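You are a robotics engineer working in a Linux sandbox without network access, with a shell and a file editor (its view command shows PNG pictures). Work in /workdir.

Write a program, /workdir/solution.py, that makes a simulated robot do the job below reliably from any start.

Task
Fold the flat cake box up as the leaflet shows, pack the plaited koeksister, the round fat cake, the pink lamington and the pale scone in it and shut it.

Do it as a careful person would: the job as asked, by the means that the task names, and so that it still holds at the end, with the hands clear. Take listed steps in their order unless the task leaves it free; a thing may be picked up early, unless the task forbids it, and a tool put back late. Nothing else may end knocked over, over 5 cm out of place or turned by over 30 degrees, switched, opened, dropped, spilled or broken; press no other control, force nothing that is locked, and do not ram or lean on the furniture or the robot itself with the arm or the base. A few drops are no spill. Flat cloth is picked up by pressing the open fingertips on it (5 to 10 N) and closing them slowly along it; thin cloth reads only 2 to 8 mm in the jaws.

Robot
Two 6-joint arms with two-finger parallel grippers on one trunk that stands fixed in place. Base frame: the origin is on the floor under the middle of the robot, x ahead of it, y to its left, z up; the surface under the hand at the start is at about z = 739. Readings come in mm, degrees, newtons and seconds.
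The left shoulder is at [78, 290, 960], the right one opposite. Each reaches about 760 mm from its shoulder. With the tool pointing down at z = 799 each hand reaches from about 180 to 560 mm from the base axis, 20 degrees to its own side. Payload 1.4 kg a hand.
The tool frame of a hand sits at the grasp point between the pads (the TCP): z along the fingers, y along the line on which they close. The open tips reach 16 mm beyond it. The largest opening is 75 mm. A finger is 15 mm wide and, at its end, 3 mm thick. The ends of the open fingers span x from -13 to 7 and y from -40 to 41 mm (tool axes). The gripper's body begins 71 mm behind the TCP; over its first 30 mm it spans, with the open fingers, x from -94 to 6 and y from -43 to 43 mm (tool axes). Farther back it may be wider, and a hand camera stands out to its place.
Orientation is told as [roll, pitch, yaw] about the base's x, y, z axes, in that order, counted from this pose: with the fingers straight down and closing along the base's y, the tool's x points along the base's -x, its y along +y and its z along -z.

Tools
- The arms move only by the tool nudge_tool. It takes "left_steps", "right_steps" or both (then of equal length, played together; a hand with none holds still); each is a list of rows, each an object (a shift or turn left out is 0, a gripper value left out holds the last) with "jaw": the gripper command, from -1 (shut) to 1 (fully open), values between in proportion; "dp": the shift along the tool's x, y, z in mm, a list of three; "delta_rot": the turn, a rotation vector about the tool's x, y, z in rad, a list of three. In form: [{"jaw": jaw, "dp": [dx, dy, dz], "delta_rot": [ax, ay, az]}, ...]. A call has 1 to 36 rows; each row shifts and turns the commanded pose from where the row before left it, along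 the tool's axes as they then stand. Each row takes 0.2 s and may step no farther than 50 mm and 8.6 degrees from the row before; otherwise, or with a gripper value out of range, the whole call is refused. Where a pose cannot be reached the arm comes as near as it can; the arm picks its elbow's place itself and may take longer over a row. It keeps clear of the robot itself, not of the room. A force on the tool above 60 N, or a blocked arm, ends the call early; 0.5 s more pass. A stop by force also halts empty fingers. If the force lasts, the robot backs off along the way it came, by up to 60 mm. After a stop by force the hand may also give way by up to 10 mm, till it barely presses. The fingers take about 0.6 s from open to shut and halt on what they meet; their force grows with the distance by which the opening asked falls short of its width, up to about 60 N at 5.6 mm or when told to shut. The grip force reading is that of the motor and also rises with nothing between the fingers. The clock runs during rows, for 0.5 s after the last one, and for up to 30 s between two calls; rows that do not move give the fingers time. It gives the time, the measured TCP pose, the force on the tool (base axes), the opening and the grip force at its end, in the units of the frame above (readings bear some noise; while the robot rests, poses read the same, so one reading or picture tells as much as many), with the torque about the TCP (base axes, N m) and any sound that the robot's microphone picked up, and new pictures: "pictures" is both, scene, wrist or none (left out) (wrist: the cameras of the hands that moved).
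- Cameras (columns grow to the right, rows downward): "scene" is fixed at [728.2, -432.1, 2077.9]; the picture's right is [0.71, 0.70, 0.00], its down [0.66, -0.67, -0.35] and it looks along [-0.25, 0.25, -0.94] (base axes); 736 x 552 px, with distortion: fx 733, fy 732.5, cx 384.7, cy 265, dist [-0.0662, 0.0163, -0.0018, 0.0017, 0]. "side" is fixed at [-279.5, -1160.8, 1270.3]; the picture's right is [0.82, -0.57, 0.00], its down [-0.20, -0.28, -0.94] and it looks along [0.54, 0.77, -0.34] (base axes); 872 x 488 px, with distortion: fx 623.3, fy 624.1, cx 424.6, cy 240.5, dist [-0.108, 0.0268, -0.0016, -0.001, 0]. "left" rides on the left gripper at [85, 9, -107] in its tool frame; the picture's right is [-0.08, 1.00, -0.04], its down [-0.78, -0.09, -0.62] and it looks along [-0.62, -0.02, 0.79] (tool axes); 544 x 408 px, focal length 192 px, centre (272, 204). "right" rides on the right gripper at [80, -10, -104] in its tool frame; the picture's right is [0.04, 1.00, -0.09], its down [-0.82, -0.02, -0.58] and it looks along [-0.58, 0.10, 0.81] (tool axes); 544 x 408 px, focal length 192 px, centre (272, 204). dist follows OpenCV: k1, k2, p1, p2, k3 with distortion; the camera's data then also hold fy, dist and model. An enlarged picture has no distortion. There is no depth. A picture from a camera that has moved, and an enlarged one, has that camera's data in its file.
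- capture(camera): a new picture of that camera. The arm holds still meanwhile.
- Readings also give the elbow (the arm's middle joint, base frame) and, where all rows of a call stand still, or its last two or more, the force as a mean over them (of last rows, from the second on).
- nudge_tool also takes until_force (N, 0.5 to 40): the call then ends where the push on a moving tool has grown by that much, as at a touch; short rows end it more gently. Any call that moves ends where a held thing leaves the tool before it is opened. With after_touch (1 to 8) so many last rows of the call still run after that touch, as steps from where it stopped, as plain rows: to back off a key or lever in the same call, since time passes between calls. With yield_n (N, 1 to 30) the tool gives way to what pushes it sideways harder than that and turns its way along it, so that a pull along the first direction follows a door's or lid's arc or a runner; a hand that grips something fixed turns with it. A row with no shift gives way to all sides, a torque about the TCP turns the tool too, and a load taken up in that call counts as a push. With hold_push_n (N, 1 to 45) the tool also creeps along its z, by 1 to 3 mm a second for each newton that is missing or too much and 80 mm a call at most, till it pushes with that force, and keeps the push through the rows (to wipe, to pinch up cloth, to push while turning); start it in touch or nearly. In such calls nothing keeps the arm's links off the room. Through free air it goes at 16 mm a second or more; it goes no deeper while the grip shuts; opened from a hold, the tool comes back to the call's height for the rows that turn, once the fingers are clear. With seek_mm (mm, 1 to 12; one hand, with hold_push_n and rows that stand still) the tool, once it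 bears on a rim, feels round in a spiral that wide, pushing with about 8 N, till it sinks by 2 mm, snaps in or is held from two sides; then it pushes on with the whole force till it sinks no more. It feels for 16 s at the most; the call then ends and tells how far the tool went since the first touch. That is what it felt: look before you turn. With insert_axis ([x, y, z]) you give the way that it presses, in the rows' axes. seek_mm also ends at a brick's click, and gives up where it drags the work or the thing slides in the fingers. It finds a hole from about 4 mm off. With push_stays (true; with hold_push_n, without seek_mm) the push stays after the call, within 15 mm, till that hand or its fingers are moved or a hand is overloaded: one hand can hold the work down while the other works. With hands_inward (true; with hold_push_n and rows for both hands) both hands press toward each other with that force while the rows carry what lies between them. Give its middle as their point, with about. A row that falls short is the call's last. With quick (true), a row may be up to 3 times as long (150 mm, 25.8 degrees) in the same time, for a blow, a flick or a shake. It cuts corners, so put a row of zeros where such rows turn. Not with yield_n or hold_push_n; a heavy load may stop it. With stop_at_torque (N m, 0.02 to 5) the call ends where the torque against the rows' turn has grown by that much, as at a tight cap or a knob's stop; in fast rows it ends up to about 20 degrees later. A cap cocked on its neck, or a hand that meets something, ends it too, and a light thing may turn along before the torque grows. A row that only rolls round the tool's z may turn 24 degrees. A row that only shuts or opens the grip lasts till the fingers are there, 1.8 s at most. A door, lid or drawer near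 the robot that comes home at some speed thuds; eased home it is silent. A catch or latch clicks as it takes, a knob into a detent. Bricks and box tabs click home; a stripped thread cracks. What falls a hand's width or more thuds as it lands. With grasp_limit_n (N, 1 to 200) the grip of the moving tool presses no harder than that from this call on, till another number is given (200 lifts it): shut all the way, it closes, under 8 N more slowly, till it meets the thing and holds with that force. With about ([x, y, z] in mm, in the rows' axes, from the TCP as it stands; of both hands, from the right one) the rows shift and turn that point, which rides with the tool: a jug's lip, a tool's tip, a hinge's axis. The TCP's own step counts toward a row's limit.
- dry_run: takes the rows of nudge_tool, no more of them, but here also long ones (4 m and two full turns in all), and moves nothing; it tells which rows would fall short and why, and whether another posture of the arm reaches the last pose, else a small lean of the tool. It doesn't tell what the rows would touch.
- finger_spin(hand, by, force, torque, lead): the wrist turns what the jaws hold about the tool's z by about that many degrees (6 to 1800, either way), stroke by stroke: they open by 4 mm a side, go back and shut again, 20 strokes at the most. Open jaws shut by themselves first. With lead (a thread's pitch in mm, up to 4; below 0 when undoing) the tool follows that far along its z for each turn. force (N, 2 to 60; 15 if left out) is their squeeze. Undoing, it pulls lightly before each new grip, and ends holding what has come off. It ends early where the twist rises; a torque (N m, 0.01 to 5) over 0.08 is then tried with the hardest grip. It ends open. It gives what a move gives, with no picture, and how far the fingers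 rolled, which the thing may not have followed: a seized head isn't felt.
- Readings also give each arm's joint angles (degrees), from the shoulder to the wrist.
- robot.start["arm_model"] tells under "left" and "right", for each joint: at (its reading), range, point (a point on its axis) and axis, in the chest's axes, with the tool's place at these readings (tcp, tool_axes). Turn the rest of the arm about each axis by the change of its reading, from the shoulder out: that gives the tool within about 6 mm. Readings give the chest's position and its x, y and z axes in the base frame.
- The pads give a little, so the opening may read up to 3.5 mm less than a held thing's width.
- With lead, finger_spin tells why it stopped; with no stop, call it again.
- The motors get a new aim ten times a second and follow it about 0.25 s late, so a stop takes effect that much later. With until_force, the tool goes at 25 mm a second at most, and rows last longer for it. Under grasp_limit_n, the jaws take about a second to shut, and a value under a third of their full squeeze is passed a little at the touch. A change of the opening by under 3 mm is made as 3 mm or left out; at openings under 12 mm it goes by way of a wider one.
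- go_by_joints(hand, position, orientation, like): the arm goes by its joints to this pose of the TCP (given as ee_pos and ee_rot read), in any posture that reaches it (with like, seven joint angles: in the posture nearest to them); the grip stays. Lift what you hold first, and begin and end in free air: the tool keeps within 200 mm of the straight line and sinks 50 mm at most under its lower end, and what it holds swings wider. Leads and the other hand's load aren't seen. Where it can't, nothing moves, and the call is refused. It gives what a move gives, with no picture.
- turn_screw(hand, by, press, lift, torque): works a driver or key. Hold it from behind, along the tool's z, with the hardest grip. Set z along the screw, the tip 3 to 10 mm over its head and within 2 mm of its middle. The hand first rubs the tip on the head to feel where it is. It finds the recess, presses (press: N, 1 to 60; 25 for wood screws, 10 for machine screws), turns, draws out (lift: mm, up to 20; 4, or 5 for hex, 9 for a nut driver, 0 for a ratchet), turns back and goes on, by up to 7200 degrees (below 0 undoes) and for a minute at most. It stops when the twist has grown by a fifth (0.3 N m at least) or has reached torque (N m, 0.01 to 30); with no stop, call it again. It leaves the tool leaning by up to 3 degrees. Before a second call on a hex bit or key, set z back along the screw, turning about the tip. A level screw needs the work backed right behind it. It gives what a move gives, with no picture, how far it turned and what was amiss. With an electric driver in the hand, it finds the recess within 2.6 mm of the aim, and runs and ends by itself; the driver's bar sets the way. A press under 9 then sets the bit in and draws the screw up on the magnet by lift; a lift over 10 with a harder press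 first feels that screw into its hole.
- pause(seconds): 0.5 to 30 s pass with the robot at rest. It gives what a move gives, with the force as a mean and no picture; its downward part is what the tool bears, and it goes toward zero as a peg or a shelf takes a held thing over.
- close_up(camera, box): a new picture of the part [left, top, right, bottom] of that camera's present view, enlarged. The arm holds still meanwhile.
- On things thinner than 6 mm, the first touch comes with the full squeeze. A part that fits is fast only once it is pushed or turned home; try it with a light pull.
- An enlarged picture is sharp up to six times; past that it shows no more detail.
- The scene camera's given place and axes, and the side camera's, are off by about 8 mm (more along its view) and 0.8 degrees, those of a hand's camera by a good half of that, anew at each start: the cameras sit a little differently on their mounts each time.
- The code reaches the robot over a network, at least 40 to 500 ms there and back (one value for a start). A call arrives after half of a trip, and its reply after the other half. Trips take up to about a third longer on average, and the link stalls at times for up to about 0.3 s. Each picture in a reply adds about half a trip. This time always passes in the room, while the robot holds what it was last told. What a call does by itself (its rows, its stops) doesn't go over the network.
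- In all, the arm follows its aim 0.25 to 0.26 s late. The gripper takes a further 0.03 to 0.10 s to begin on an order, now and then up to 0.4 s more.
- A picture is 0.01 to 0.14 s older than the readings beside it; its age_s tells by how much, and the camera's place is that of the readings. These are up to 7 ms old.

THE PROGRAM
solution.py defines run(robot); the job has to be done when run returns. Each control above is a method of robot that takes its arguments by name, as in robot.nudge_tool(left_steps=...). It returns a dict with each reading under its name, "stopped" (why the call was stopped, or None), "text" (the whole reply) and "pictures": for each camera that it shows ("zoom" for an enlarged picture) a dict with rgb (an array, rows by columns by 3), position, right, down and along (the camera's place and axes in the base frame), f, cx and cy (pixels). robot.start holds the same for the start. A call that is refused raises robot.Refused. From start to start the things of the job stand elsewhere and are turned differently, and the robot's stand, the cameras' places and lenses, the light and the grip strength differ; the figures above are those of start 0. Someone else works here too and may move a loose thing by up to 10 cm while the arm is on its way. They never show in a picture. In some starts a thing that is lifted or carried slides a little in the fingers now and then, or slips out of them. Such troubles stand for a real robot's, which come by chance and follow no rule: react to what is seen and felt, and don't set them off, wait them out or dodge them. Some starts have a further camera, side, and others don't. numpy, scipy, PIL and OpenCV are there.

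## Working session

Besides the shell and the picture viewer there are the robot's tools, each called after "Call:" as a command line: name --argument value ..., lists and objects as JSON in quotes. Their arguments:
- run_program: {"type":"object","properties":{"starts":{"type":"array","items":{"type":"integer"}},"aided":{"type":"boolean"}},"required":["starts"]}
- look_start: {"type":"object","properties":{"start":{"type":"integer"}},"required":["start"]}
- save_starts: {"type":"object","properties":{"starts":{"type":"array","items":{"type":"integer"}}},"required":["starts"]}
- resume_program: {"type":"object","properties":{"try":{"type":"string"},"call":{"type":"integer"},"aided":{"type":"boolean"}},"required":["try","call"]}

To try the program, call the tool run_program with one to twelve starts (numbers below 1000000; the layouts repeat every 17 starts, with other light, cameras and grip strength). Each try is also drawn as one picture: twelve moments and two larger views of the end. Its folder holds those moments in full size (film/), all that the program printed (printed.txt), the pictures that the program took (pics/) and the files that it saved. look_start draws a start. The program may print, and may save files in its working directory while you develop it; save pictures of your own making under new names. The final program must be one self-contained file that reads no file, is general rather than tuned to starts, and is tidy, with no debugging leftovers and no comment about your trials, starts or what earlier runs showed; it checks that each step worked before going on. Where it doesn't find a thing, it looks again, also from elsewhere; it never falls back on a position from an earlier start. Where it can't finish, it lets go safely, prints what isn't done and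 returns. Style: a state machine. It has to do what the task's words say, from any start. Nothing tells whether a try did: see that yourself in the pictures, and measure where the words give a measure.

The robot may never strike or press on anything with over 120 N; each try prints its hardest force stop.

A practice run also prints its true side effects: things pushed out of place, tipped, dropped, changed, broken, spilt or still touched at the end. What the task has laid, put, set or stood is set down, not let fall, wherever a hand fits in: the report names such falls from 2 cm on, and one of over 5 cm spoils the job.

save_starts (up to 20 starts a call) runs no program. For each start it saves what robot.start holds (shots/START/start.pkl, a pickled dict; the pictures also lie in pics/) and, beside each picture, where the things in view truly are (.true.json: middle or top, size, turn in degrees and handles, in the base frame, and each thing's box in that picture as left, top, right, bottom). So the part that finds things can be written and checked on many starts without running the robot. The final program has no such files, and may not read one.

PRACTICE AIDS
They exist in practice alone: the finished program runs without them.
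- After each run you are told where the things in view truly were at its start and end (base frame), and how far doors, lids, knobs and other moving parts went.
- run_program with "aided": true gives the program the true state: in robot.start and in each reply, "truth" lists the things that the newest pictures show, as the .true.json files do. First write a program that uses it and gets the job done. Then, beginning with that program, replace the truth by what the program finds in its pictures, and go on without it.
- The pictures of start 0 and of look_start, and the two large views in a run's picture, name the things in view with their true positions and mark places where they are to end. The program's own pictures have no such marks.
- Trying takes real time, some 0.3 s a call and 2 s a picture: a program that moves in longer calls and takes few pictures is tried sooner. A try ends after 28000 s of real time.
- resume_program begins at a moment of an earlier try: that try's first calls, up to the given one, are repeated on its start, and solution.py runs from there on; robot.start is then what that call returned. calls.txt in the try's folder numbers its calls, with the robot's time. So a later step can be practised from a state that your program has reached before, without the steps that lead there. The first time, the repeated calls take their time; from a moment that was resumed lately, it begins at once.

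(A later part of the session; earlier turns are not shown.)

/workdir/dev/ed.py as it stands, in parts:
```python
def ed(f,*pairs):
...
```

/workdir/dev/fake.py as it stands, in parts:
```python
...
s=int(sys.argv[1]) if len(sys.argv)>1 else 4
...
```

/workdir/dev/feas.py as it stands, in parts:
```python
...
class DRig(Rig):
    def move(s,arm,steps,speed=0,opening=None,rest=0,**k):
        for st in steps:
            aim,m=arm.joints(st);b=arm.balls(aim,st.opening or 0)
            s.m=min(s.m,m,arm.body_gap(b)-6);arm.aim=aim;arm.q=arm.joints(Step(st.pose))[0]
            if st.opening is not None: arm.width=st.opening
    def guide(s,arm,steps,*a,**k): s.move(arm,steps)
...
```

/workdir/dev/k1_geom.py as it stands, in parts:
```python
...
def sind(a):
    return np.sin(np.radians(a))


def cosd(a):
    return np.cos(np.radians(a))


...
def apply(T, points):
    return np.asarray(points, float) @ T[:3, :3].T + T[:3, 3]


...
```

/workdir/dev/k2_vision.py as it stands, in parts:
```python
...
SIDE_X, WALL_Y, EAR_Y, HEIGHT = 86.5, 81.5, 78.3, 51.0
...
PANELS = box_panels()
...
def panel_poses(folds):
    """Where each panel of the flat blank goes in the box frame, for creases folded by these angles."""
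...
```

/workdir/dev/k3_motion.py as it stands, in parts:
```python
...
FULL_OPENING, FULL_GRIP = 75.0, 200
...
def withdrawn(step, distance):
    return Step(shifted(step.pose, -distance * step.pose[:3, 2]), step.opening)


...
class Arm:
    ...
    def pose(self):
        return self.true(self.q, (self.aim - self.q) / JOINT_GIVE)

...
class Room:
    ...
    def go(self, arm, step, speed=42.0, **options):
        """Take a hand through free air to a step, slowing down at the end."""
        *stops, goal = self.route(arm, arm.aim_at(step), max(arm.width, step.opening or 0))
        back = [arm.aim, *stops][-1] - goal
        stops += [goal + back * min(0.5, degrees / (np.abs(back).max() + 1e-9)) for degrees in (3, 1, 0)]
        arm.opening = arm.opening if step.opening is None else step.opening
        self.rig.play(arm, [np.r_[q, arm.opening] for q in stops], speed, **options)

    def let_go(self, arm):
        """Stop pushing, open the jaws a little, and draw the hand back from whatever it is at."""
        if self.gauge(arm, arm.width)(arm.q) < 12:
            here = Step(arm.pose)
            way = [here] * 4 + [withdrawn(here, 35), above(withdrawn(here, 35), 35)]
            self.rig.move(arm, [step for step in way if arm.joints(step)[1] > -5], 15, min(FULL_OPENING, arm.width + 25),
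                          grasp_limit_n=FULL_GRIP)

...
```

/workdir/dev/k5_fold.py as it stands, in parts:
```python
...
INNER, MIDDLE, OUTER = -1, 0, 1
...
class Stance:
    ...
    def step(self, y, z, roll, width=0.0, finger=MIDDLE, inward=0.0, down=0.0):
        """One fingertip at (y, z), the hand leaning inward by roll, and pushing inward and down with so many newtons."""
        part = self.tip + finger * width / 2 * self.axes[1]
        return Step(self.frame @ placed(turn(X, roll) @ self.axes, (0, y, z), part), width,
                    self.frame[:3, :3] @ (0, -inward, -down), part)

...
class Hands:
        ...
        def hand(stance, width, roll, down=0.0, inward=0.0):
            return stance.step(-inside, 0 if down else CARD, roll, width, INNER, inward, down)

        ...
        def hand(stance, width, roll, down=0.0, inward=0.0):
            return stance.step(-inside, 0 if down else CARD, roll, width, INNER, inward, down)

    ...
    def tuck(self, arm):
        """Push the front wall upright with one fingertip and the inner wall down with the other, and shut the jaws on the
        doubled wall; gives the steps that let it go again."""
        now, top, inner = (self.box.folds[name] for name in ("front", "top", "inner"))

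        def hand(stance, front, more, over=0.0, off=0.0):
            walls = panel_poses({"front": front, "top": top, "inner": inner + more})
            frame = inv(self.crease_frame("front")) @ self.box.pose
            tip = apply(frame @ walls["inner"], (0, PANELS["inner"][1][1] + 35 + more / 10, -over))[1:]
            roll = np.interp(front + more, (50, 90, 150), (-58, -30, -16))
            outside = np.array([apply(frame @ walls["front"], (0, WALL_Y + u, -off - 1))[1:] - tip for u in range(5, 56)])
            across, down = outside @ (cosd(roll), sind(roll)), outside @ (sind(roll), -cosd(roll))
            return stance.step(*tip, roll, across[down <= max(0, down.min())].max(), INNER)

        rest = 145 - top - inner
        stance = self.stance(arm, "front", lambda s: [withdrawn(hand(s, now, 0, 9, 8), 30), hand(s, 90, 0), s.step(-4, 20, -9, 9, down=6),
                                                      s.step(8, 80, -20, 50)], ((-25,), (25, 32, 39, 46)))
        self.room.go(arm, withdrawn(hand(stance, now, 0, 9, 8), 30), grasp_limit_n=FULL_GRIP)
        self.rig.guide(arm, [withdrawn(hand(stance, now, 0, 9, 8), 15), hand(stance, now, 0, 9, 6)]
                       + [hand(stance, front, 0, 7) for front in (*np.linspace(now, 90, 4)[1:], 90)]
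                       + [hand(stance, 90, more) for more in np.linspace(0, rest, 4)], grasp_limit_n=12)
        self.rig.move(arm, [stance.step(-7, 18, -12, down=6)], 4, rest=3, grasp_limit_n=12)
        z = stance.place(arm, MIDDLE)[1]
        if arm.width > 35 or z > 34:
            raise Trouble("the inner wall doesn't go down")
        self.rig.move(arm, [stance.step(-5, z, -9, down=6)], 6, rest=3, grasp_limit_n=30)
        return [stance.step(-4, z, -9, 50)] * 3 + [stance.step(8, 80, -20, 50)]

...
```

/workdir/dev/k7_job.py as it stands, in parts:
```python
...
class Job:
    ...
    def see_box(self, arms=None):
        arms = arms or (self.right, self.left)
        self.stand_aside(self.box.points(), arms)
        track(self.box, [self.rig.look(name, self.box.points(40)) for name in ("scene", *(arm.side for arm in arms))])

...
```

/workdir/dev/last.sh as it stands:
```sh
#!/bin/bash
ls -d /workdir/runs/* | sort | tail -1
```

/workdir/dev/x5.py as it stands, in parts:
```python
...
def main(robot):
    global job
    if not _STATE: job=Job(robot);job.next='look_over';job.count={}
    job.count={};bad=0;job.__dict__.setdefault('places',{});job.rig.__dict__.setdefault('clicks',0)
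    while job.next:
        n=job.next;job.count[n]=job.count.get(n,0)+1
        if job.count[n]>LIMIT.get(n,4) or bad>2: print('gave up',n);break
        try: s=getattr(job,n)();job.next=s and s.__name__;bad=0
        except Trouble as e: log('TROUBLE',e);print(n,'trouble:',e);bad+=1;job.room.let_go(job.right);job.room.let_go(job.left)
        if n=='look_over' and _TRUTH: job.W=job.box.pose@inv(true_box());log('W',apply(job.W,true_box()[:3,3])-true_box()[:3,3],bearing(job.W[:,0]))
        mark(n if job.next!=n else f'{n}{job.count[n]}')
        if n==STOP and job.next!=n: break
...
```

```bash
cd /workdir/dev; cat k6_cakes.py k7_job.py
```

```text
# ---------------------------------------------------------------- the cakes

# A cake's frame lies under its middle, with x along its length.
Cake = namedtuple("Cake", "kind pose size")
CAKE_SIZES = {"round cake": (52.0, 52.0, 27.5), "lamington": (46.0, 40.0, 27.0), "koeksister": (88.0, 30.0, 20.0)}
CAKE_SEATS = (("round cake", (36, -36)), ("round cake", (-36, -36)), ("lamington", (47, 26)), ("koeksister", (-26, 24)))
PAD = np.array([-4.0, 0.0, 8.0])
SOFT_GRIP = 3.5


def cake_shape(kind):
    """Points on the surface of a cake of unit size."""
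    around = np.array([heading(angle)[:2] for angle in range(0, 360, 15)])
    squareness, rings = {"round cake": (2, ((0, 0.85), (0.3, 1), (0.6, 0.95), (0.85, 0.7), (1, 0.3))),
                         "lamington": (9, ((0, 1), (0.9, 1), (1, 0.9))),
                         "koeksister": (2.6, ((0, 0.7), (0.5, 1), (1, 0.7)))}[kind]
    around = around / np.linalg.norm(around, squareness, axis=1, keepdims=True) / 2
    return np.concatenate([lifted(around * width, z) for z, width in rings])


def fit_cake(kind, blob, eye, floor):
    """The cake standing on the floor whose outline, seen from the eye, best bounds a blob of points on a level."""
    directions = np.array([heading(angle) for angle in range(0, 360, 10)]).T
    bounds, shape, usual = (blob @ directions).max(0), cake_shape(kind), np.array(CAKE_SIZES[kind])

    def cake(v):
        return Cake(kind, shifted(slid(v), floor * Z), usual * (v[3], v[3] if kind == "round cake" else v[4], 1))

    def misses(v):
        rays = apply(cake(v).pose, shape * cake(v).size) - eye
        outline = eye + rays * (blob[0, 2] - eye[2]) / rays[:, 2:]
        return np.r_[(outline @ directions).max(0) - bounds, 25 * (v[3:] - 1)]

    fit = min((least_squares(misses, np.r_[blob.mean(0)[:2], yaw, 1, 1], x_scale=(1, 1, 3, 0.03, 0.03), max_nfev=20)
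               for yaw in range(0, 180, 180 if kind == "round cake" else 45)), key=lambda fit: fit.cost)
    return cake(fit.x), np.sqrt(np.mean(fit.fun ** 2))


def blobs(mask, least):
    labels, count = ndimage.label(mask)
    return [labels == k for k in np.flatnonzero(np.bincount(labels.ravel()) > least) if k]


def find_cakes(view, floor, low, high):
    """The cakes that stand on the level floor between two corners."""
    plan = Plan(view, floor + 15, low, high, 1.5)
    dough, icing = (ndimage.binary_fill_holes(ndimage.gaussian_filter(1.0 * (plan.shown & mask), 1.2) > 0.5)
                    for mask in (view.palette.is_dough(plan.tint), view.palette.is_icing(plan.tint)))
    parts = [("lamington", blob) for blob in blobs(ndimage.binary_opening(icing, iterations=3), 400)]
    for blob in blobs(dough, 400):
        depth = ndimage.distance_transform_edt(blob) * plan.cell
        if depth.max() < 38:
            for core in blobs(depth > 19.5, 8):
                disc = ndimage.distance_transform_edt(~core) * plan.cell
                parts.append(("round cake", blob & (disc < 21)))
                blob = blob & (disc > 22)
            parts += [("koeksister", rest) for rest in blobs(ndimage.binary_opening(blob, iterations=3), 400)]
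    fits = [fit_cake(kind, plan.points[mask], view.pose[:3, 3], floor) for kind, mask in parts if mask.sum() < 3000]
    log('cakes',*[f'{c.kind[0]}{c.pose[:2,3].round()}{c.size[:2].round()}e{e:.1f}' for c,e in fits])
    return [cake for cake, miss in fits if miss < 3.5]


def cake_block(cake):
    return Block(shifted(cake.pose, cake.size[2] / 2 * Z), cake.size * ((0.44, 0.44, 0.5) if cake.kind == "round cake" else 0.5))


class Packer:
    """The moves that pack cakes."""

    def __init__(self, rig, room):
        self.rig, self.room = rig, room

    def worth(self, arm, steps, without=()):
        """How well the arm can take these steps, its fingers keeping clear of cakes and walls too; below 0 it can't."""
        ease = self.room.ease(arm, steps, without)
        if ease < 0:
            return -np.inf
        fingers = hand_balls(steps[0].opening, arm.mount)[:2 * len(FINGER_BALLS)]
        room = block_gap(np.c_[apply(steps[0].pose, fingers[:, :3]), fingers[:, 3]], self.room.blocks(("tray", "bottom", *without)))
        return 10 + min(ease, 10) + 2 * min(room, 5)

    def holds(self, arm, cake, spare, height):
        """For each pitch and roll of the hand, the worth of its best hold on a cake, and that hold."""
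        along, home = bearing(cake.pose[:, 0]), bearing(ARM_FOOT[arm.side] - cake.pose[:3, 3])
        backs = {"round cake": home + np.arange(-60, 61, 20), "lamington": along + np.arange(0, 360, 90),
                 "koeksister": along + np.array([0, 180])}[cake.kind]
        best = {}
        for pitch, roll, back in itertools.product((5, 15, 25, 34), (-22, -11, 0, 11, 22), backs):
            opening = min(FULL_OPENING, cake.size[int(abs(cosd(back - along)) > 0.7)] + spare + abs(roll) / 4)
            T = placed(attitude(back, pitch, roll), cake.pose[:3, 3] + 0.45 * cake.size[2] * Z, PAD)
            step = above(Step(T, opening), max(0, cake.pose[2, 3] + 3 - apply(T, tip_corners(opening))[:, 2].min()))
            worth = self.worth(arm, [step, above(step, height)]) - abs(roll) / 4 - abs(pitch - 20) / 10
            if worth > best.get((pitch, roll), (0, None))[0]:
                best[pitch, roll] = (worth, step)
        return best

    def plan(self, arm, cake, seat):
        """The holds in which the arm takes a cake and sets it down on a seat, or None."""
        takes = self.holds(arm, cake, 18, 50)
        puts = self.holds(arm, cake._replace(pose=seat), 9, 65) if takes else {}
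        pairs = [(takes[a][0] + puts[b][0] - tilt / 2, takes[a][1], above(puts[b][1], cake.size[0] / 3 * sind(tilt)))
                 for a, b in itertools.product(takes, puts) for tilt in [np.hypot(*np.subtract(a, b))] if tilt < 23]
        log('plan',cake.kind,len(takes),len(puts),max([p[0] for p in pairs],default=0.0))
        return max(pairs, key=lambda pair: pair[0])[1:] if pairs else None

    def carry(self, arm, cake, take, put):
        """Look at a cake again from just above it, take it softly, and set it down."""
        self.room.go(arm, above(take, 45), rest=1, grasp_limit_n=FULL_GRIP)
        middle = cake.pose[:3, 3]
        shifts = [other.pose[:3, 3] - middle for other in find_cakes(self.rig.look(arm.side), middle[2], middle - 70, middle + 70)
                  if other.kind == cake.kind]
        shift = min(shifts, key=np.linalg.norm, default=None)
        log('  shift',shift)
        if shift is None or np.linalg.norm(shift) > 9:
            raise Trouble("the %s isn't where it was" % cake.kind)
        take = Step(shifted(take.pose, shift / 2), take.opening)
        self.rig.move(arm, [above(take, 25), take], 12)
        self.rig.move(arm, [], opening=0, rest=9, grasp_limit_n=SOFT_GRIP)
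        width = arm.width
        for steps, speed in (([above(take, 20)], 8), ([above(take, 68)], 15), ([], 0), ([above(put, 12), put], 10)):
            if arm.width < max(width - 6, cake.size[1] - 14):
                self.rig.move(arm, [Step(arm.pose)] * 3 + [above(Step(arm.pose), 50)], 15, take.opening)
                raise Trouble("the %s isn't in the fingers" % cake.kind)
            if steps:
                self.rig.move(arm, steps, speed, 0)
            else:
                self.room.go(arm, Step(above(put, 68).pose), 24)
        self.rig.move(arm, [put] * 4 + [above(put, 30), above(put, 65)], 12, min(FULL_OPENING, arm.width + 11))

    def shift_tray(self, arm, to):
        """Take the tray by its rim and slide it to a pose."""
        tray = self.room.fixtures["tray"]
        ways = []
        for point, normal in zip(*outline_samples(rectangle(2 * tray.half[:2] - 12), 38)):
            for back, pitch, roll in itertools.product((90, -90), (0, 15, 30), (-20, -10, 0, 10, 20)):
                T = placed(attitude(bearing(normal) + back, pitch, roll), (*point, TRAY_FLOOR + pitch / 12))
                way = [Step(blend(tray.pose, to, s) @ T, 24) for s in (0, 0.5, 1)]
                lever = cross(apply(tray.pose, T[:3, 3]) - tray.pose[:3, 3], unit(to[:3, 3] - tray.pose[:3, 3]))[2]
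                ways.append((self.worth(arm, way[::2]) - abs(lever) / 12 - (abs(roll) + pitch) / 8, way))
        worth, way = max(ways, key=lambda pair: pair[0])
        log('tray',worth,way[0].pose[:3,3],way[0].pose[:3,2]*10)
        if worth < -10:
            raise Trouble("the %s hand can't get at the tray" % arm.side)
        self.room.go(arm, above(way[0], 45), grasp_limit_n=FULL_GRIP)
        self.rig.move(arm, [way[0], way[0]._replace(force=-1.5 * Z)], 12)
        self.rig.move(arm, [], opening=0, rest=5, grasp_limit_n=20)
        self.rig.look(arm.side, apply(arm.pose, tip_corners(120)))
        self.rig.move(arm, way[1:], 8, 0, rest=2)
        self.rig.move(arm, [Step(arm.pose)], opening=0)
        self.rig.move(arm, [Step(arm.pose)] * 3 + [above(Step(arm.pose), 45)], 12, 24, grasp_limit_n=FULL_GRIP)
        self.room.fixtures["tray"] = tray._replace(pose=to)


# ---------------------------------------------------------------- the job

FOLDING_PLACE, PACKING_PLACE = (412.0, -240.0, 0.0), (402.0, -135.0, -2.0)
WALLS, WINGS = ("near side", "far side"), ("far wing", "near wing")
EARS = ("far back ear", "near back ear", "near front ear", "far front ear")


class Job:
    """The state machine. Each state is a method that does one step, checks it, and gives the next state."""

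    def __init__(self, robot):
        self.rig = Rig(robot)
        self.left, self.right = self.rig.left, self.rig.right
        self.box = Box(shifted(slid(FOLDING_PLACE), TABLE_Z * Z))
        self.folds = self.box.folds
        self.room = Room(self.rig, self.box)
        self.hands, self.packer = Hands(self.rig, self.room, self.box), Packer(self.rig, self.room)
        self.corner = self.tray_home = None
        self.places = {}

    # ---- looking

    def stand_aside(self, points, arms=None):
        for arm in arms or (self.right, self.left):
            step = self.room.lookout(arm, points)
            if np.abs(arm.aim_at(step) - arm.aim).max() > 8:
                self.room.go(arm, step, grasp_limit_n=FULL_GRIP)

    def see_blank(self):
        """Find the flat blank anew; tells whether it lies as it was thought to."""
        self.stand_aside(self.box.points())
        view = self.rig.look("scene", self.box.points(110))
        camera = fit_camera_to_blank(view, inv(search_blank(view, self.box.pose[2, 3])[0]) @ view.pose, level=True)
        if camera is None:
            raise Trouble("the flat box isn't to be seen")
        before, self.box.pose = self.box.pose, view.pose @ inv(camera)
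        log('blank',self.box.pose[:3,3],bearing(self.box.pose[:,0]))
        return np.less(gap(before, self.box.pose), (1.5, 0.5)).all()

    def see_box(self, arms=None):
        arms = arms or (self.right, self.left)
        self.stand_aside(self.box.points(), arms)
        track(self.box, [self.rig.look(name, self.box.points(40)) for name in ("scene", *(arm.side for arm in arms))])

    def see_cakes(self):
        """Find the tray and the cakes anew; where the scene camera misses a cake, the hands' cameras look too."""
        z, fixtures = self.box.pose[2, 3], self.room.fixtures
        around = np.concatenate([apply(fixtures["tray"].pose, lifted(outline_samples(rectangle(TRAY_SIZE + more), 50)[0], 20))
                                 for more in (-90, 0, 200)] + [apply(self.box.pose, lifted(outline_samples(rectangle(140), 30)[0], 20))])
        self.stand_aside(around)
        cakes = []
        for name in ("scene", *SIDES):
            view = self.rig.look(name, around + 60 * unit(around - around.mean(0)))
            if name == "scene":
                fixtures["tray"] = find_tray(view, z)
            cakes += [cake for cake in find_cakes(view, z + CARD, around.min(0) - 150, around.max(0) + 150)
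                      if all(gap(cake.pose, known.pose)[0] > 30 for known in cakes)]
            if len(cakes) >= len(CAKE_SEATS):
                break
        for name in [name for name in fixtures if isinstance(name, int)]:
            del fixtures[name]
        for k, cake in enumerate(cakes):
            on_tray = (np.abs(apply(inv(fixtures["tray"].pose), cake.pose[:3, 3])) < fixtures["tray"].half).all()
            cake.pose[2, 3] = z + (TRAY_FLOOR if on_tray else CARD)
            fixtures[k] = cake_block(cake)
        return cakes

    # ---- states

    def look_over(self):
        self.stand_aside(np.array(list(itertools.product(range(270, 700, 70), range(-560, 400, 80), [TABLE_Z]))))
        scene, whole = self.rig.cameras["scene"], self.rig.look("scene")
        self.box.pose = search_blank(whole, TABLE_Z)[0]
        view = self.rig.look("scene", self.box.points(45))
        camera = fit_camera_to_blank(view, inv(self.box.pose) @ view.pose)
        if camera is None:
            raise Trouble("the flat box isn't to be seen")
        seen = view.pose @ inv(camera)
        self.box.pose = pose(turn(Z, bearing(seen[:, 0])), (*seen[:2, 3], (2 * TABLE_Z + seen[2, 3]) / 3))
        whole.pose = scene.pose = self.box.pose @ camera
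        whole.palette = scene.palette = Palette.of_blank(view, camera)
        self.corner, self.room.fixtures = find_fixtures(whole, self.box.pose[2, 3])
        return self.learn_right

    def learn(self, arm, count):
        """Have an arm see the blank from so many places; what it saw while the blank was moved doesn't count."""
        kept = list(arm.sightings)
        survey(self.room, arm, np.r_[FOLDING_PLACE[:2], self.box.pose[2, 3]], count - len(kept))
        if not self.see_blank():
            arm.sightings = kept
            fit_arm(arm)
        return len(arm.sightings) >= 0.7 * count

    def learn_right(self):
        return self.learn_left if self.learn(self.right, 12) else self.learn_right

    def learn_left(self):
        return self.fold_sides if self.learn(self.left, 10) else self.learn_left

    def put_in_place(self, walls, liked, pried=(0, 0)):
        """Slide the box by one of the walls to a place near the liked one, if it isn't there; tells whether it was slid."""
        walls = [name for name in walls if self.folds[name] > 53]
        if liked not in self.places:
            self.places[liked] = Place(self.box, self.room.fixtures, self.corner,
                                       np.r_[apply(self.right.foot, (*liked[:2], TABLE_Z))[:2], liked[2]], pried)
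        place = self.places[liked]
        if not walls or place.suits(self.box.pose):
            return False
        log('place',place.pose[:3,3],bearing(place.pose[:,0]))
        first_that_works(walls, lambda name: self.hands.slide(self.right, name, place.pose))
        self.see_box()
        return True

    def stand_up(self, names):
        """Take the panel that is furthest on one step toward standing upright; tells whether all stand."""
        def step(name):
            if self.folds[name] < 53:
                self.hands.pry(self.right, name)
            else:
                self.hands.flatten(self.right, name, 170, 6)

        names = sorted((name for name in names if self.folds[name] < 90), key=lambda name: -round(self.folds[name] / 10))
        if names:
            first_that_works(names, step)
            self.see_box()
        return not names

    def fold_sides(self):
        done = not self.put_in_place(WALLS, FOLDING_PLACE, (-137, 0)) and self.stand_up(WALLS)
        return self.fold_ears if done else self.fold_sides

    def fold_ears(self):
        ears = [name for name in EARS if self.folds[name] < 85]
        if not ears:
            return self.fold_front
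        if not self.put_in_place(WALLS, FOLDING_PLACE):
            self.hands.swing_ear(self.right, ears[0], 158, 6)
            self.see_box()
        return self.fold_ears

    def fold_front(self):
        if self.folds["top"] > 70 and self.folds["front"] + self.folds["top"] + self.folds["inner"] > 262:
            return self.fold_wings
        if self.folds["front"] < 8 and self.hands.slope("top") < 70:
            self.hands.pry(self.right, "top")
        elif self.folds["front"] < 42:
            self.hands.pry(self.right, "front")
        elif self.put_in_place(WALLS, PACKING_PLACE, (-124.5, -220)):
            return self.fold_front
        else:
            unpin = self.hands.pin_back(self.right)
            out = self.hands.tuck(self.left)
            self.rig.move(self.right, unpin, 15)
            self.folds.update(front=90.0, top=55.0, inner=120.0)
            self.hands.press_ridge(self.right)
            self.rig.move(self.left, out, grasp_limit_n=FULL_GRIP)
        self.see_box()
        return self.fold_front

    def fold_wings(self):
        done = not self.put_in_place(("front", *WALLS), PACKING_PLACE, (-124.5, -220)) and self.stand_up(WINGS)
        return self.raise_back if done else self.fold_wings

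    def raise_back(self):
        if self.folds["back"] > 18:
            return self.pack
        if self.folds["flap"] < 38:
            self.hands.pry(self.right, "flap")
        else:
            out = self.hands.hold(self.left, "front", ((0, -25), (20, 30, 40)))
            self.hands.raise_lid(self.right)
            self.rig.move(self.left, out, opening=36, grasp_limit_n=FULL_GRIP)
        self.see_box()
        return self.raise_back

    def pack(self):
        loose = dict(enumerate(self.see_cakes()))
        seats = []
        for kind, place in CAKE_SEATS:
            seat = self.box.pose @ pose(p=(*place, CARD))
            on_it = [k for k, cake in loose.items() if cake.kind == kind and gap(cake.pose, seat)[0] < 20]
            if on_it:
                del loose[on_it[0]]
            else:
                seats.append((kind, seat))
        if not seats:
            return self.put_tray_back
        moves = [(k, seat) for (kind, seat), (k, cake) in itertools.product(seats, loose.items()) if cake.kind == kind]
        if not moves:
            raise Trouble("the %s isn't to be seen" % seats[0][0])
        for arm, (k, seat) in itertools.product((self.left, self.right), moves):
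            block = self.room.fixtures.pop(k)
            holds = self.packer.plan(arm, loose[k], seat)
            if holds:
                self.packer.carry(arm, loose[k], *holds)
                self.see_box()
                return self.pack
            self.room.fixtures[k] = block
        tray = self.room.fixtures["tray"].pose
        self.tray_home = tray if self.tray_home is None else self.tray_home
        self.packer.shift_tray(self.left, shifted(tray, 70 * unit((ARM_FOOT["left"] - tray[:3, 3]) * (1, 1, 0))))
        return self.pack

    def put_tray_back(self):
        tray = self.room.fixtures["tray"].pose
        if self.tray_home is not None:
            home = min((self.tray_home, self.tray_home @ slid((0, 0, 180))), key=lambda T: gap(T, tray)[1])
            if np.greater(gap(tray, home), (20, 10)).any():
                self.packer.shift_tray(self.left, home)
                self.see_cakes()
                return self.put_tray_back
        return self.shut

    def shut(self):
        hands, left, right = self.hands, self.left, self.right
        out = hands.pin_front(left)
        stance = hands.lower_lid(right)
        self.rig.move(left, out, 12)
        self.folds.update(back=88.0, lid=66.0)
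        self.see_box([left])
        out = hands.tuck_flap(left)
        stance.frame = hands.crease_frame("back")
        hands.roll_lid(right, stance, (74, 79, 82))
        self.rig.guide(left, out, 60)
        hands.roll_lid(right, stance, (85, 88, 91, 93))
        self.rig.wait(4)
        self.rig.move(right, [Step(shifted(right.pose, (0, -0.4 * up, up))) for up in (0, 5, 15, 40)], 12)
        self.folds.update(back=88.0, lid=92.0, flap=88.0)
        self.see_box()
        return None


def first_that_works(names, step):
    """Take the step for the first of the names at which the hand can get."""
    for name in names[:-1]:
        try:
            return step(name)
        except OutOfReach:
            continue
    return step(names[-1])
```

Call:
resume_program --try "049_start9" --call 338 --aided true

```text
start 9: the program ran to its end; ended at 770 s after 54 calls; force stops 0; side effects: none; picture: runs/051_start9/film.png
truly, at the start (base frame, mm): flat cake box middle [323.0, -163.0, 738.0], turned 175.0 degrees; plaited koeksister middle [558.0, 93.0, 752.0], turned 124.0 degrees; flat cake box inside top [323.0, -165.0, 740.0], turned 175.0 degrees; round fat cake middle [331.0, 75.0, 754.0], turned -180.0 degrees; pink lamington middle [393.0, 84.0, 755.0], turned 104.0 degrees; pale scone middle [469.0, 88.0, 754.0], turned 149.0 degrees; flat cake box left side middle [434.0, -174.0, 738.0], turned to 0.0 degrees (shut 90.0, open 0.0); flat cake box front wall middle [333.0, -56.0, 738.0], turned to -0.0 degrees (shut 90.0, open 0.0); flat cake box back wall middle [313.0, -270.0, 738.0], turned to -0.0 degrees (shut 90.0, open 0.0); flat cake box left front ear middle [444.0, -67.0, 738.0], turned to -0.0 degrees (shut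 90.0, open 0.0); flat cake box left back ear middle [424.0, -280.0, 738.0], turned to 0.0 degrees (shut 90.0, open 0.0); flat cake box wall top middle [336.0, -28.0, 738.0], turned to -0.0 degrees (shut 90.0, open 0.0); flat cake box right side middle [211.0, -153.0, 738.0], turned to 0.0 degrees (shut 90.0, open 0.0); flat cake box inner wall middle [338.0, 1.0, 738.0], turned to -0.0 degrees (shut 90.0, open 0.0); flat cake box right front ear middle [221.0, -46.0, 738.0], turned to -0.0 degrees (shut 90.0, open 0.0); flat cake box right back ear middle [201.0, -259.0, 738.0], turned to 0.0 degrees (shut 90.0, open 0.0)
truly, at the end (base frame, mm): flat cake box middle [398.0, -153.0, 738.0], turned -178.0 degrees; plaited koeksister middle [558.0, 93.0, 752.0], turned 124.0 degrees; flat cake box inside top [398.0, -155.0, 740.0], turned -178.0 degrees; round fat cake middle [331.0, 75.0, 754.0], turned -180.0 degrees; pink lamington middle [393.0, 84.0, 755.0], turned 104.0 degrees; pale scone middle [469.0, 88.0, 754.0], turned 149.0 degrees; flat cake box inner wall middle [394.0, -27.0, 777.0], turned to 92.3 degrees (shut 90.0, open 0.0); flat cake box right front ear middle [337.0, -78.0, 765.0], turned to 92.3 degrees (shut 90.0, open 0.0); flat cake box wall top middle [394.0, -19.0, 752.0], turned to 8.2 degrees (shut 90.0, open 0.0); flat cake box left back ear middle [457.0, -230.0, 763.0], turned to 90.3 degrees (shut 90.0, open 0.0); flat cake box back wall middle [401.0, -260.0, 738.0], turned to -0.0 degrees (shut 90.0, open 0.0); flat cake box front wall middle [395.0, -47.0, 745.0], turned to 14.4 degrees (shut 90.0, open 0.0); flat cake box right back ear middle [341.0, -234.0, 765.0], turned to 88.3 degrees (shut 90.0, open 0.0); flat cake box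 left front ear middle [452.0, -73.0, 763.0], turned to 89.1 degrees (shut 90.0, open 0.0); flat cake box lid middle [403.0, -362.0, 738.0], turned to 0.0 degrees (shut 90.0, open 0.0); flat cake box right side middle [310.0, -156.0, 764.0], turned to 87.8 degrees (shut 90.0, open 0.0)
truly, parts that move: flat cake box left side turns from 90 (shut) to 0 (open) degrees: 0 at the start, 0 to 91.9 on the way, 91.9 at the end; flat cake box front wall turns from 90 (shut) to 0 (open) degrees: -0 at the start, -0 to 90.6 on the way, 14.4 at the end; flat cake box back wall turns from 90 (shut) to 0 (open) degrees: -0 at the start, -0.1 to -0 on the way, -0 at the end; flat cake box left front ear turns from 90 (shut) to 0 (open) degrees: -0 at the start, -0 to 92.1 on the way, 89.1 at the end; flat cake box left back ear turns from 90 (shut) to 0 (open) degrees: 0 at the start, 0 to 99.2 on the way, 90.3 at the end; flat cake box wall top turns from 90 (shut) to 0 (open) degrees: -0 at the start, -0 to 19.4 on the way, 8.2 at the end; flat cake box right side turns from 90 (shut) to 0 (open) degrees: 0 at the start, 0 to 88.5 on the way, 87.8 at the end; flat cake box inner wall turns from 90 (shut) to 0 (open) degrees: -0 at the start, -0 to 154.4 on the way, 92.3 at the end
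fold_front trouble: something holds the left hand back
fold_front trouble: something holds the left hand back
fold_front trouble: the right hand can't get at the front
gave up fold_front
```

```bash
cd /workdir; cat dev/lg.sh dev/lf.sh dev/res.py; cat runs/051_start9/log.txt | cut -c1-170
```

```text
#!/bin/bash
cd /workdir; d=$(dev/last.sh); [ -n "$1" ] && d=$(ls -d runs/${1/:/_start}*|head -1); sed -E 's/ t[0-9]+ / /' $d/log.txt
#!/bin/bash
/workdir/dev/lg.sh $1 | grep -v stance | grep -E ' (nS|fS|[nf][FB]E|F|T|I|B|L|nW|fW|Fl)-?[0-9]+|^[^#]|\||!|STOP'
#!/usr/bin/env python3
# dev/res.py RUNPREFIX label : append the state at that mark to solution.py, print try and call
import sys,glob,pickle,os
d=sorted(glob.glob('/workdir/runs/'+sys.argv[1].replace(':','_start')+'*'))[0];n,s=pickle.load(open(d+'/marks.pkl','rb'))[sys.argv[2]]
open('/workdir/solution.py','a').write(f'\n_STATE={s!r}\n');print(os.path.basename(d),n,len(s))
place [ 406.7 -149.3  739.6] -2.0
stance near side 14.0 [-86.5  -0.    0. ] [-9.4  0.  -3.4]
#339 t685 r[-89 8 84] F[3 5 0] w44 |412,-132 y-25 F50 T7 I80 nS87 fS92 nFE92 fFE89 nBE88 fBE89
#340 t686 r[-91 3 39] F[-1 0 1] w44
#341 t689 r[-89 3 37] F[0 0 0] w2 g34 |410,-131 y-25
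#342 t691 r[-88 4 36] F[1 1 -2] w2 g34 |402,-130 y-2
#343 t694 r[-84 4 85] F[5 3 -2] w44
#344 t697 r[-112 -273 204] F[0 0 -2] w75
== fold_front1 347 cpu 0.9
pin 20.3
#348 t701 r[24 -147 69] F[-3 1 0] w75
#349 t703 r[22 -115 5] F[-6 0 13] w74
stance front 4.5 [-25.   81.5   0. ] [-9.1  0.  -4.2]
#350 t707 l[-35 138 72] F[0 0 2] w48
#351 t708 l[-25 128 65] F[-2 1 1] w48 strain 2.3 lag 1.9
#352 t709 l[-20 114 59] F[-1 2 1] w48 strain 2.0 lag 0.4
#353 t710 l[-20 99 62] F[0 1 -4] w42 F57 strain 5.5 lag 3.7
#354 t711 l[-19 86 62] F[-3 3 -1] w42 F69 strain 9.2 lag 4.5
#355 t712 l[-20 69 63] F[-3 5 1] w42 F86 strain 9.6 lag 3.5
#356 t713 l[-20 65 64] F[-2 5 2] w42 F90 strain 7.1 lag 3.5
#357 t714 l[-20 63 64] F[-1 4 10] w45 strain 10.5 lag 10.4
#358 t715 l[-20 64 63] F[-2 5 15] w42 |405,-134 y-3 fFE92 strain 26.4 lag 18.8
#359 t716 l[-18 65 64] F[1 -1 -2] w42 fFE90
TROUBLE something holds the left hand back
#360 t719 r[20 -102 76] F[7 1 -2] w75 |405,-162 y-2 F59 I86 fFE89 fBE90
#361 t722 l[-35 109 125] F[-1 0 -2] w67 |405,-163 y-2 F51
== fold_front2 361 cpu 1.0
pin 20.3
#362 t723 r[21 -114 69] F[-2 1 0] w75
#363 t725 r[16 -88 5] F[-3 -1 15] w74 |405,-159 y-1 fBE99
stance front 4.5 [-25.   81.5   0. ] [-9.1  0.  -4.2]
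#364 t727 l[-34 169 72] F[1 0 4] w48
#365 t728 l[-27 155 68] F[-3 3 2] w48 strain 0.9 lag 2.5
#366 t729 l[-22 144 59] F[-2 3 2] w48 strain 0.3 lag 0.6
#367 t730 l[-21 126 65] F[0 1 -6] w42 strain 1.5 lag 1.0
#368 t731 l[-23 111 63] F[-3 4 0] w42 strain 2.5 lag 1.7
#369 t732 l[-21 95 63] F[-4 5 2] w42 F54 I88 strain 2.8 lag 2.6
#370 t733 l[-21 94 63] F[-2 2 2] w42 strain 4.3 lag 2.8
#371 t734 l[-22 97 61] F[-2 4 7] w45 F48 T8 I94 strain 10.2 lag 6.6
#372 t736 l[-21 114 29] F[-1 5 4] w42 g1 F13 T11 I121 strain 20.1 lag 21.5
#373 t737 l[-20 116 29] F[2 -2 0] w42 F12 I115
TROUBLE something holds the left hand back
#374 t740 r[15 -103 73] F[-1 0 -1] w75 |406,-160 y0 F23 T8 I86 fBE90
#375 t742 l[-34 132 94] F[0 0 -5] w67 F28
== fold_front3 375 cpu 1.2
pin 20.3
#376 t744 r[17 -117 70] F[6 0 0] w75
#377 t746 r[17 -89 5] F[3 0 14] w74 |404,-158 y0 fBE95
stance front 4.5 [-25.   81.5   0. ] [-9.1  0.  -4.2]
#378 t749 l[-32 168 72] F[1 0 2] w48
#379 t750 l[-22 155 65] F[-5 5 4] w48 strain 1.5 lag 1.5
#380 t751 l[-17 142 61] F[-4 3 5] w45 strain 0.5 lag 1.8
#381 t752 l[-20 125 64] F[0 0 -2] w42 strain 1.6 lag 1.3
#382 t753 l[-19 110 65] F[0 0 -5] w42 strain 1.4 lag 1.0
#383 t754 l[-18 95 62] F[-3 5 1] w42 F32 I98 strain 1.7 lag 1.9
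#384 t755 l[-18 95 61] F[1 1 3] w42 I100 strain 2.1 lag 1.3
#385 t756 l[-18 93 57] F[-1 2 3] w45 F29 T9 I110 strain 4.7 lag 3.7
#386 t758 l[-18 94 46] F[-2 3 3] w42 F22 T10 I124 strain 6.5 lag 2.5
#387 t759 l[-18 97 34] F[-1 4 3] w38 F13 T12 I135 strain 7.0 lag 1.6
#388 t760 l[-18 100 26] F[-1 3 3] w30 F8 T13 I140 strain 8.0 lag 1.3
#389 t764 l[-21 101 14] F[0 0 3] w0 g5 |404,-157 y0 F-0 I154 nS88
#390 t765 l[-20 101 11] F[-2 2 5] w0 g5 T19
#391 t767 r[19 -121 68] F[-1 0 -2] w75 fBE90
TROUBLE the right hand can't get at the front
#392 t770 l[-24 105 77] F[-3 4 -3] w25 |398,-153 y2 F14 T8 I92
== fold_front4 392 cpu 1.5
== end 392 cpu 1.5
```

```bash
cd /workdir; cat dev/ed.py; cat dev/off.py; cat dev/mk.sh; cat dev/fake.py
```

```text
def ed(f,*pairs):
    import glob
    p=glob.glob(f'/workdir/dev/{f}*.py')[0];s=open(p).read()
    for a,b in zip(pairs[::2],pairs[1::2]):
        if isinstance(a,tuple): i=s.index(a[0]);a=s[i:s.index(a[1],i+1) if a[1] else len(s)]
        assert s.count(a)==1,(s.count(a),a)
        s=s.replace(a,b)
    open(p,'w').write(s)
import glob,json,pickle,time,sys,os
for _f in sorted(glob.glob('/workdir/dev/k[0-9]*_*.py')): exec(compile(open(_f).read(),_f,'exec'))
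from PIL import Image
np.set_printoptions(suppress=True,linewidth=170,precision=2)
def loadpic(p):
    c=json.load(open(p+'.json'));c['rgb']=np.array(Image.open(p+'.png').convert('RGB'));return c
def truth(s):
    T={}
    for f in glob.glob(f'/workdir/shots/{s}/pics/*.true.json'):
        for t in json.load(open(f))['things']: T[t['name']]=t
    return T
def start(s): return pickle.load(open(f'/workdir/shots/{s}/start.pkl','rb'))
def montage(ims,n,w,out='/workdir/pics/m.png',g=0.75):
    ims=[cv2.resize(np.clip(i,0,255).astype(np.uint8),(w,int(w*i.shape[0]/i.shape[1])),interpolation=cv2.INTER_AREA) for i in ims]
    h=max(i.shape[0] for i in ims);W=np.zeros((h*((len(ims)+n-1)//n),n*w,3),np.uint8)
    for k,i in enumerate(ims): W[(k//n)*h:(k//n)*h+i.shape[0],(k%n)*w:(k%n+1)*w]=i
    Image.fromarray((255*(W/255)**g).astype(np.uint8)).save(out)
def rundir(d):
    d=str(d).replace(':','_start');return sorted(glob.glob(f'/workdir/runs/{d}*'))[0]
def loadrun(d):
    """records of a run; those with a picture get 'pic' (path) """
    d=rundir(d)
    R=pickle.load(open(d+'/rec.pkl','rb'));fs=sorted(f[:-4] for f in glob.glob(d+'/pics/*.png'))
    rs=[r for r in R if r['tool'] in('capture','close_up')]
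    for r,f in zip(rs[::-1],fs[::-1]): r['pic']=f
    return R
def tbox(b): return pose(turn(Z,b['yaw']-180),np.array(b['centre'])-[0,0,1.5])
def loadstate(run,label):
    """job at a mark of a run (classes from the current library)"""
    import io,base64,zlib
    d=rundir(run);n,s=pickle.load(open(d+'/marks.pkl','rb'))[label]
    class J: pass
    class U(pickle.Unpickler):
        def persistent_load(s,p): return None if p[0] in('robot','reply') else globals().get(p[1],J) if p[0]=='class' else np.zeros(p[1],np.float32)
    return U(io.BytesIO(zlib.decompress(base64.b64decode(s)))).load()[0]
def log(*a): pass
def why(room,arm,step,without=()):
    aim,m=arm.joints(step);o=room.rig.other(arm);nb=o.balls(o.q,o.width);b=arm.balls(aim,step.opening or 0);body=b[2*len(FINGER_BALLS):]
    bl=room.blocks(without)
    return f"q{aim.round().astype(int)} m{m:.0f} plat{arm.body_gap(b):.0f} oth{ball_gap(b,nb):.0f} blk{block_gap(body,bl):.0f} tab{(body[:,2]-body[:,3]).min()-room.box.pose[2,3]:.0f}"
#!/bin/bash
# dev/mk.sh exp.py : build solution.py from library + debug hooks + experiment (defines main(robot))
cd /workdir; cat dev/k[0-9]*_*.py dev/dbg.py "$@" > solution.py; python3 -m py_compile solution.py
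"""Offline smoke test: runs solution.py against a robot that tracks perfectly and touches nothing."""
import runpy,pickle,sys,numpy as np,glob,json,os,copy
from scipy.spatial.transform import Rotation as Ro
s=int(sys.argv[1]) if len(sys.argv)>1 else 4
class Robot:
    class Refused(Exception): pass
    lim=200
    def __init__(r):
        r.start=pickle.load(open(f'/workdir/shots/{s}/start.pkl','rb'));r.start['truth']=[t for f in glob.glob(f'/workdir/shots/{s}/pics/*.true.json') for t in json.load(open(f))['things']]
        r.s=dict(r.start);r.s.update(text='',stopped=None)
    def nudge_tool(r,**k):
        D=np.diag([-1.,1,-1]);r.s=dict(r.s);r.lim=k.get('grasp_limit_n',r.lim)
        for h in('left','right'):
            for row in k.get(h+'_steps',[]):
                assert np.linalg.norm(row['dp'])<=50*(3 if k.get('quick') else 1) and np.degrees(np.linalg.norm(row['delta_rot']))<=8.6*(3 if k.get('quick') else 1),row
                R=Ro.from_euler('xyz',r.s[h+'_ee_rot'],degrees=True).as_matrix()@D
                r.s[h+'_ee_pos']=r.s[h+'_ee_pos']+R@row['dp'];r.s[h+'_ee_rot']=Ro.from_matrix(R@Ro.from_rotvec(row['delta_rot']).as_matrix()@D).as_euler('xyz',degrees=True)
                r.s[h+'_width']=(row['jaw']+1)*37.5 or 50*(r.lim==10);r.s['t']+=.2
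        r.s['t']+=.7;return r.s
    def pause(r,seconds): r.s['t']+=seconds;return r.s
    def capture(r,camera): return r.s
    def close_up(r,camera,box): return dict(r.s,pictures={'zoom':r.s['pictures'][camera]})
os.makedirs('/tmp/fake',exist_ok=True);os.chdir('/tmp/fake')
g={'__name__':'sol'};exec(compile(open('/workdir/solution.py').read(),'/workdir/solution.py','exec'),g);rb=Robot()
if g.get('_STATE'):
    st=rb.start;rb.start={};g['restore'](rb)
    for h,a in g['job'].rig.arms.items():
        rb.s[h+'_ee_pos']=a.command[:3,3];rb.s[h+'_ee_rot']=Ro.from_matrix(a.command[:3,:3]@np.diag([-1.,1,-1])).as_euler('xyz',degrees=True)
    rb.s['truth']=list(g['_TRUTH'].values());rb.start=rb.s
g['run'](rb)
```

```bash
cd /workdir; cat > /tmp/a.py <<'E'
exec(open('/workdir/dev/off.py').read())
def f(front,more,over,roll,top=7,inner=80):
    walls = panel_poses({"front": front, "top": top, "inner": inner + more})
    frame=pose(p=(0,-81.5,0))
    tip = apply(frame @ walls["inner"], (0, PANELS["inner"][1][1] + 35 + more / 10, -over))[1:]
    us=np.arange(5,56)
    outside = np.array([apply(frame @ walls["front"], (0, WALL_Y + u, - 1))[1:] - tip for u in us])
    across, down = outside @ (cosd(roll), sind(roll)), outside @ (sind(roll), -cosd(roll))
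    ok=down <= max(0, down.min());w=across[ok].max()
    return f"r{roll:.0f} in{tip.round()} w{w:.0f} out{(tip+w*np.array([cosd(roll),sind(roll)])).round()} u{us[ok][np.argmax(across[ok])]}"
for rolls in((-58,-30,-16),(-58,-41,-16)):
  for fr,m,o in((50,0,9),(63,0,7),(77,0,7),(90,0,7),(90,0,0),(90,19,0),(90,39,0),(90,58,0)):
    print(fr,m,f(fr,m,o,np.interp(fr+m,(50,90,150),rolls)))
E
python3 /tmp/a.py; grep -n -A22 'stance front' runs/050_start9/log.txt | head -30 | cut -c1-150
```

```text
50 0 r-58 in[18. 78.] w41 out[40. 43.] u55
63 0 r-49 in[-1. 78.] w41 out[26. 48.] u53
77 0 r-39 in[-19.  76.] w42 out[13. 49.] u50
90 0 r-30 in[-35.  70.] w43 out[ 2. 48.] u47
90 0 r-30 in[-36.  63.] w44 out[ 2. 41.] u40
90 19 r-26 in[-37.  51.] w43 out[ 2. 32.] u31
90 39 r-21 in[-33.  38.] w38 out[ 2. 24.] u23
90 58 r-16 in[-25.  27.] w29 out[ 2. 18.] u17
50 0 r-58 in[18. 78.] w41 out[40. 43.] u55
63 0 r-52 in[-1. 78.] w41 out[25. 45.] u51
77 0 r-47 in[-19.  76.] w45 out[12. 43.] u44
90 0 r-41 in[-35.  70.] w50 out[ 2. 37.] u36
90 0 r-41 in[-36.  63.] w51 out[ 2. 29.] u28
90 19 r-33 in[-37.  51.] w47 out[ 2. 25.] u24
90 39 r-25 in[-33.  38.] w39 out[ 2. 21.] u20
90 58 r-17 in[-25.  27.] w29 out[ 2. 18.] u17
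4:stance front 12.5 [-0.  81.5  0. ] [-8.5  0.  -5.3]
5-#341 t691 l[-12 135 72] F[-3 -1 1] w46
6-#342 t692 l[3 115 59] F[-10 0 4] w46
7-#343 t693 l[4 99 60] F[-3 1 -1] w43 F53 I82
8-#344 t694 l[4 88 61] F[2 1 -2] w43 F64 I85
9-#345 t696 l[5 71 57] F[-3 2 1] w43 |412,-133 y-25 F81 I86
10-#346 t697 l[6 69 51] F[-7 4 1] w43 F82 I93
11-#347 t698 l[6 68 42] F[-5 3 2] w40 T9 I107
12-#348 t699 l[6 69 35] F[-2 2 3] w34 F85 T11 I118 nS88 nFE89
13-#349 t700 l[7 70 30] F[-4 2 3] w28 g1 F88 T12 I129
14-#350 t704 l[7 74 26] F[-2 0 8] w19 g9 F90 T22 I135 nS90
15-#351 t705 l[8 76 25] F[-3 1 10] w13 g26 T38 I130 fFE90
16-#352 t707 l[7 78 23] F[0 1 6] w8 g26 T56 I123
17-#353 t709 l[7 77 23] F[-2 4 7] w10 g30 T59 I120
18-#354 t711 l[6 77 24] F[-4 6 10] w13 g31 |412,-133 y-25 TILT2 B2
19-#355 t712 l[7 80 23] F[-6 7 11] w19 g33 |412,-133 y-25 TILT1
20-#356 t714 l[7 81 25] F[-4 6 12] w24 g33 |412,-133 y-25 TILT2
21-#357 t716 l[7 81 26] F[-3 4 13] w27 g32 B2
22-#358 t717 l[8 83 23] F[2 0 5] w30 g9 |412,-133 y-25 B-0
23-#359 t718 l[7 86 30] F[-3 1 0] w70 F52 T30 I88
24-#360 t721 l[3 79 96] F[5 -2 -2] w70 F50
25-#361 t723 r[22 -157 66] F[1 0 -1] w75 |413,-132 y-25
26-#362 t726 r[-5 -299 206] F[1 0 0] w75
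--
32:stance front 12.5 [ 0.  81.5  0. ] [-8.5  0.  -5.3]
33-#369 t737 l[-11 120 58] F[-5 -1 3] w48
34-#370 t738 l[4 100 43] F[-3 0 1] w48
35-#371 t740 l[3 89 42] F[-1 0 -1] w42
36-#372 t741 l[4 82 42] F[-8 3 2] w43 F59 T32 I89 nFE93
37-#373 t743 l[5 75 42] F[-2 4 4] w41 g5 |413,-133 y-25 F69 T27 I94 nFE103
```

```bash
cd /workdir; cat > /tmp/e.py <<'E'
exec(open('/workdir/dev/ed.py').read())
ed('k5',('        def hand(stance, front, more, over=0.0, off=0.0):','        self.rig.move(arm, [stance.step(-7, 18'),'''        def spot(panel, along, off, front=90.0, more=0.0):
            walls = panel_poses({"front": front, "top": top, "inner": inner + more})
            return apply(walls[panel], (0, PANELS[panel][1][1] + along, -off))[1:] - (WALL_Y, 0)

        def scoop(stance, front, off=1.0):
            return stance.step(*spot("front", 38, off, front), np.interp(front, (50, 90), (-58, -38)), FULL_OPENING, OUTER)

        def pinch(stance, more, off=0.0):
            (y, z), roll = spot("inner", 35 + more / 10, off, more=more), np.interp(more, (0, 60), (-38, -16))
            return stance.step(y, z, roll, (2.5 - y) / cosd(roll), INNER)

        stance = self.stance(arm, "front", lambda s: [withdrawn(scoop(s, now, 8), 40), scoop(s, now, 8), scoop(s, 90), s.step(-4, 20, -9, 9, down=6),
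                                                      s.step(8, 80, -20, 50)], ((-25,), (25, 32, 39, 46)))
        self.room.go(arm, withdrawn(scoop(stance, now, 8), 40), grasp_limit_n=FULL_GRIP)
        self.rig.guide(arm, [withdrawn(scoop(stance, now, 8), 20), scoop(stance, now, 7)]
                       + [scoop(stance, front) for front in np.linspace(now, 90, 4)[1:]] + [pinch(stance, 0, 7)]
                       + [pinch(stance, more) for more in np.linspace(0, 145 - top - inner, 4)], grasp_limit_n=12)
''')
ed('k7','''    # ---- states
''','''    def recover(self):
        """Let go with both hands, and see how the box has fared."""
        for arm in (self.left, self.right):
            self.room.let_go(arm)
        if self.left.sightings:
            self.see_box()

    # ---- states
''')
ed('x5',"try: s=getattr(job,n)();","try: bad and job.recover();s=getattr(job,n)();",";bad+=1;job.room.let_go(job.right);job.room.let_go(job.left)",";bad+=1")
E
python3 /tmp/e.py; dev/mk.sh dev/x5.py; python3 dev/res.py 049:9 fold_front1; python3 dev/fake.py 9; head -40 /tmp/fake/log.txt | cut -c1-120
```

```text
049_start9 338 15468
gave up fold_front
place [ 406.7 -149.3  739.6] -2.0
stance near side 14.0 [-86.5  -0.    0. ] [-9.4  0.  -3.4]
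#339 t4 r[-89 8 80] F[-1 -1 0] w44 |412,-132 y-25 F50 T7 I80 nS87 fS92 nFE92 fFE89 nBE88 fBE89
#340 t5 r[-90 4 33] F[-1 -1 0] w44
#341 t7 r[-90 4 33] F[-1 -1 0] w0
#342 t9 r[-91 -33 37] F[-1 -1 0] w0
#343 t11 r[-89 -30 84] F[-1 -1 0] w44
#344 t14 r[-9 -297 203] F[-1 -1 0] w75
== fold_front1 347 cpu 1.1
place [ 406.7 -149.3  739.6] -2.0
stance near side 14.0 [-86.5  -0.    0. ] [-9.4  0.  -3.4]
#348 t17 r[-87 7 80] F[-1 -1 0] w44
#349 t18 r[-89 3 33] F[-1 -1 0] w44
#350 t20 r[-89 3 33] F[-1 -1 0] w0
#351 t22 r[-91 -33 37] F[-1 -1 0] w0
#352 t24 r[-89 -30 84] F[-1 -1 0] w44
#353 t27 r[-9 -297 203] F[-1 -1 0] w75
== fold_front2 356 cpu 1.4
place [ 406.7 -149.3  739.6] -2.0
stance near side 14.0 [-86.5  -0.    0. ] [-9.4  0.  -3.4]
#357 t30 r[-87 7 80] F[-1 -1 0] w44
#358 t32 r[-89 3 33] F[-1 -1 0] w44
#359 t33 r[-89 3 33] F[-1 -1 0] w0
#360 t36 r[-91 -33 37] F[-1 -1 0] w0
#361 t37 r[-89 -30 84] F[-1 -1 0] w44
#362 t41 r[-9 -297 203] F[-1 -1 0] w75
== fold_front3 365 cpu 1.6
place [ 406.7 -149.3  739.6] -2.0
stance near side 14.0 [-86.5  -0.    0. ] [-9.4  0.  -3.4]
#366 t44 r[-87 7 80] F[-1 -1 0] w44
#367 t45 r[-89 3 33] F[-1 -1 0] w44
#368 t47 r[-89 3 33] F[-1 -1 0] w0
#369 t49 r[-91 -33 37] F[-1 -1 0] w0
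#370 t51 r[-89 -30 84] F[-1 -1 0] w44
#371 t54 r[-9 -297 203] F[-1 -1 0] w75
== fold_front4 374 cpu 1.9
place [ 406.7 -149.3  739.6] -2.0
stance near side 14.0 [-86.5  -0.    0. ] [-9.4  0.  -3.4]
#375 t57 r[-87 7 80] F[-1 -1 0] w44
#376 t59 r[-89 3 33] F[-1 -1 0] w44
```

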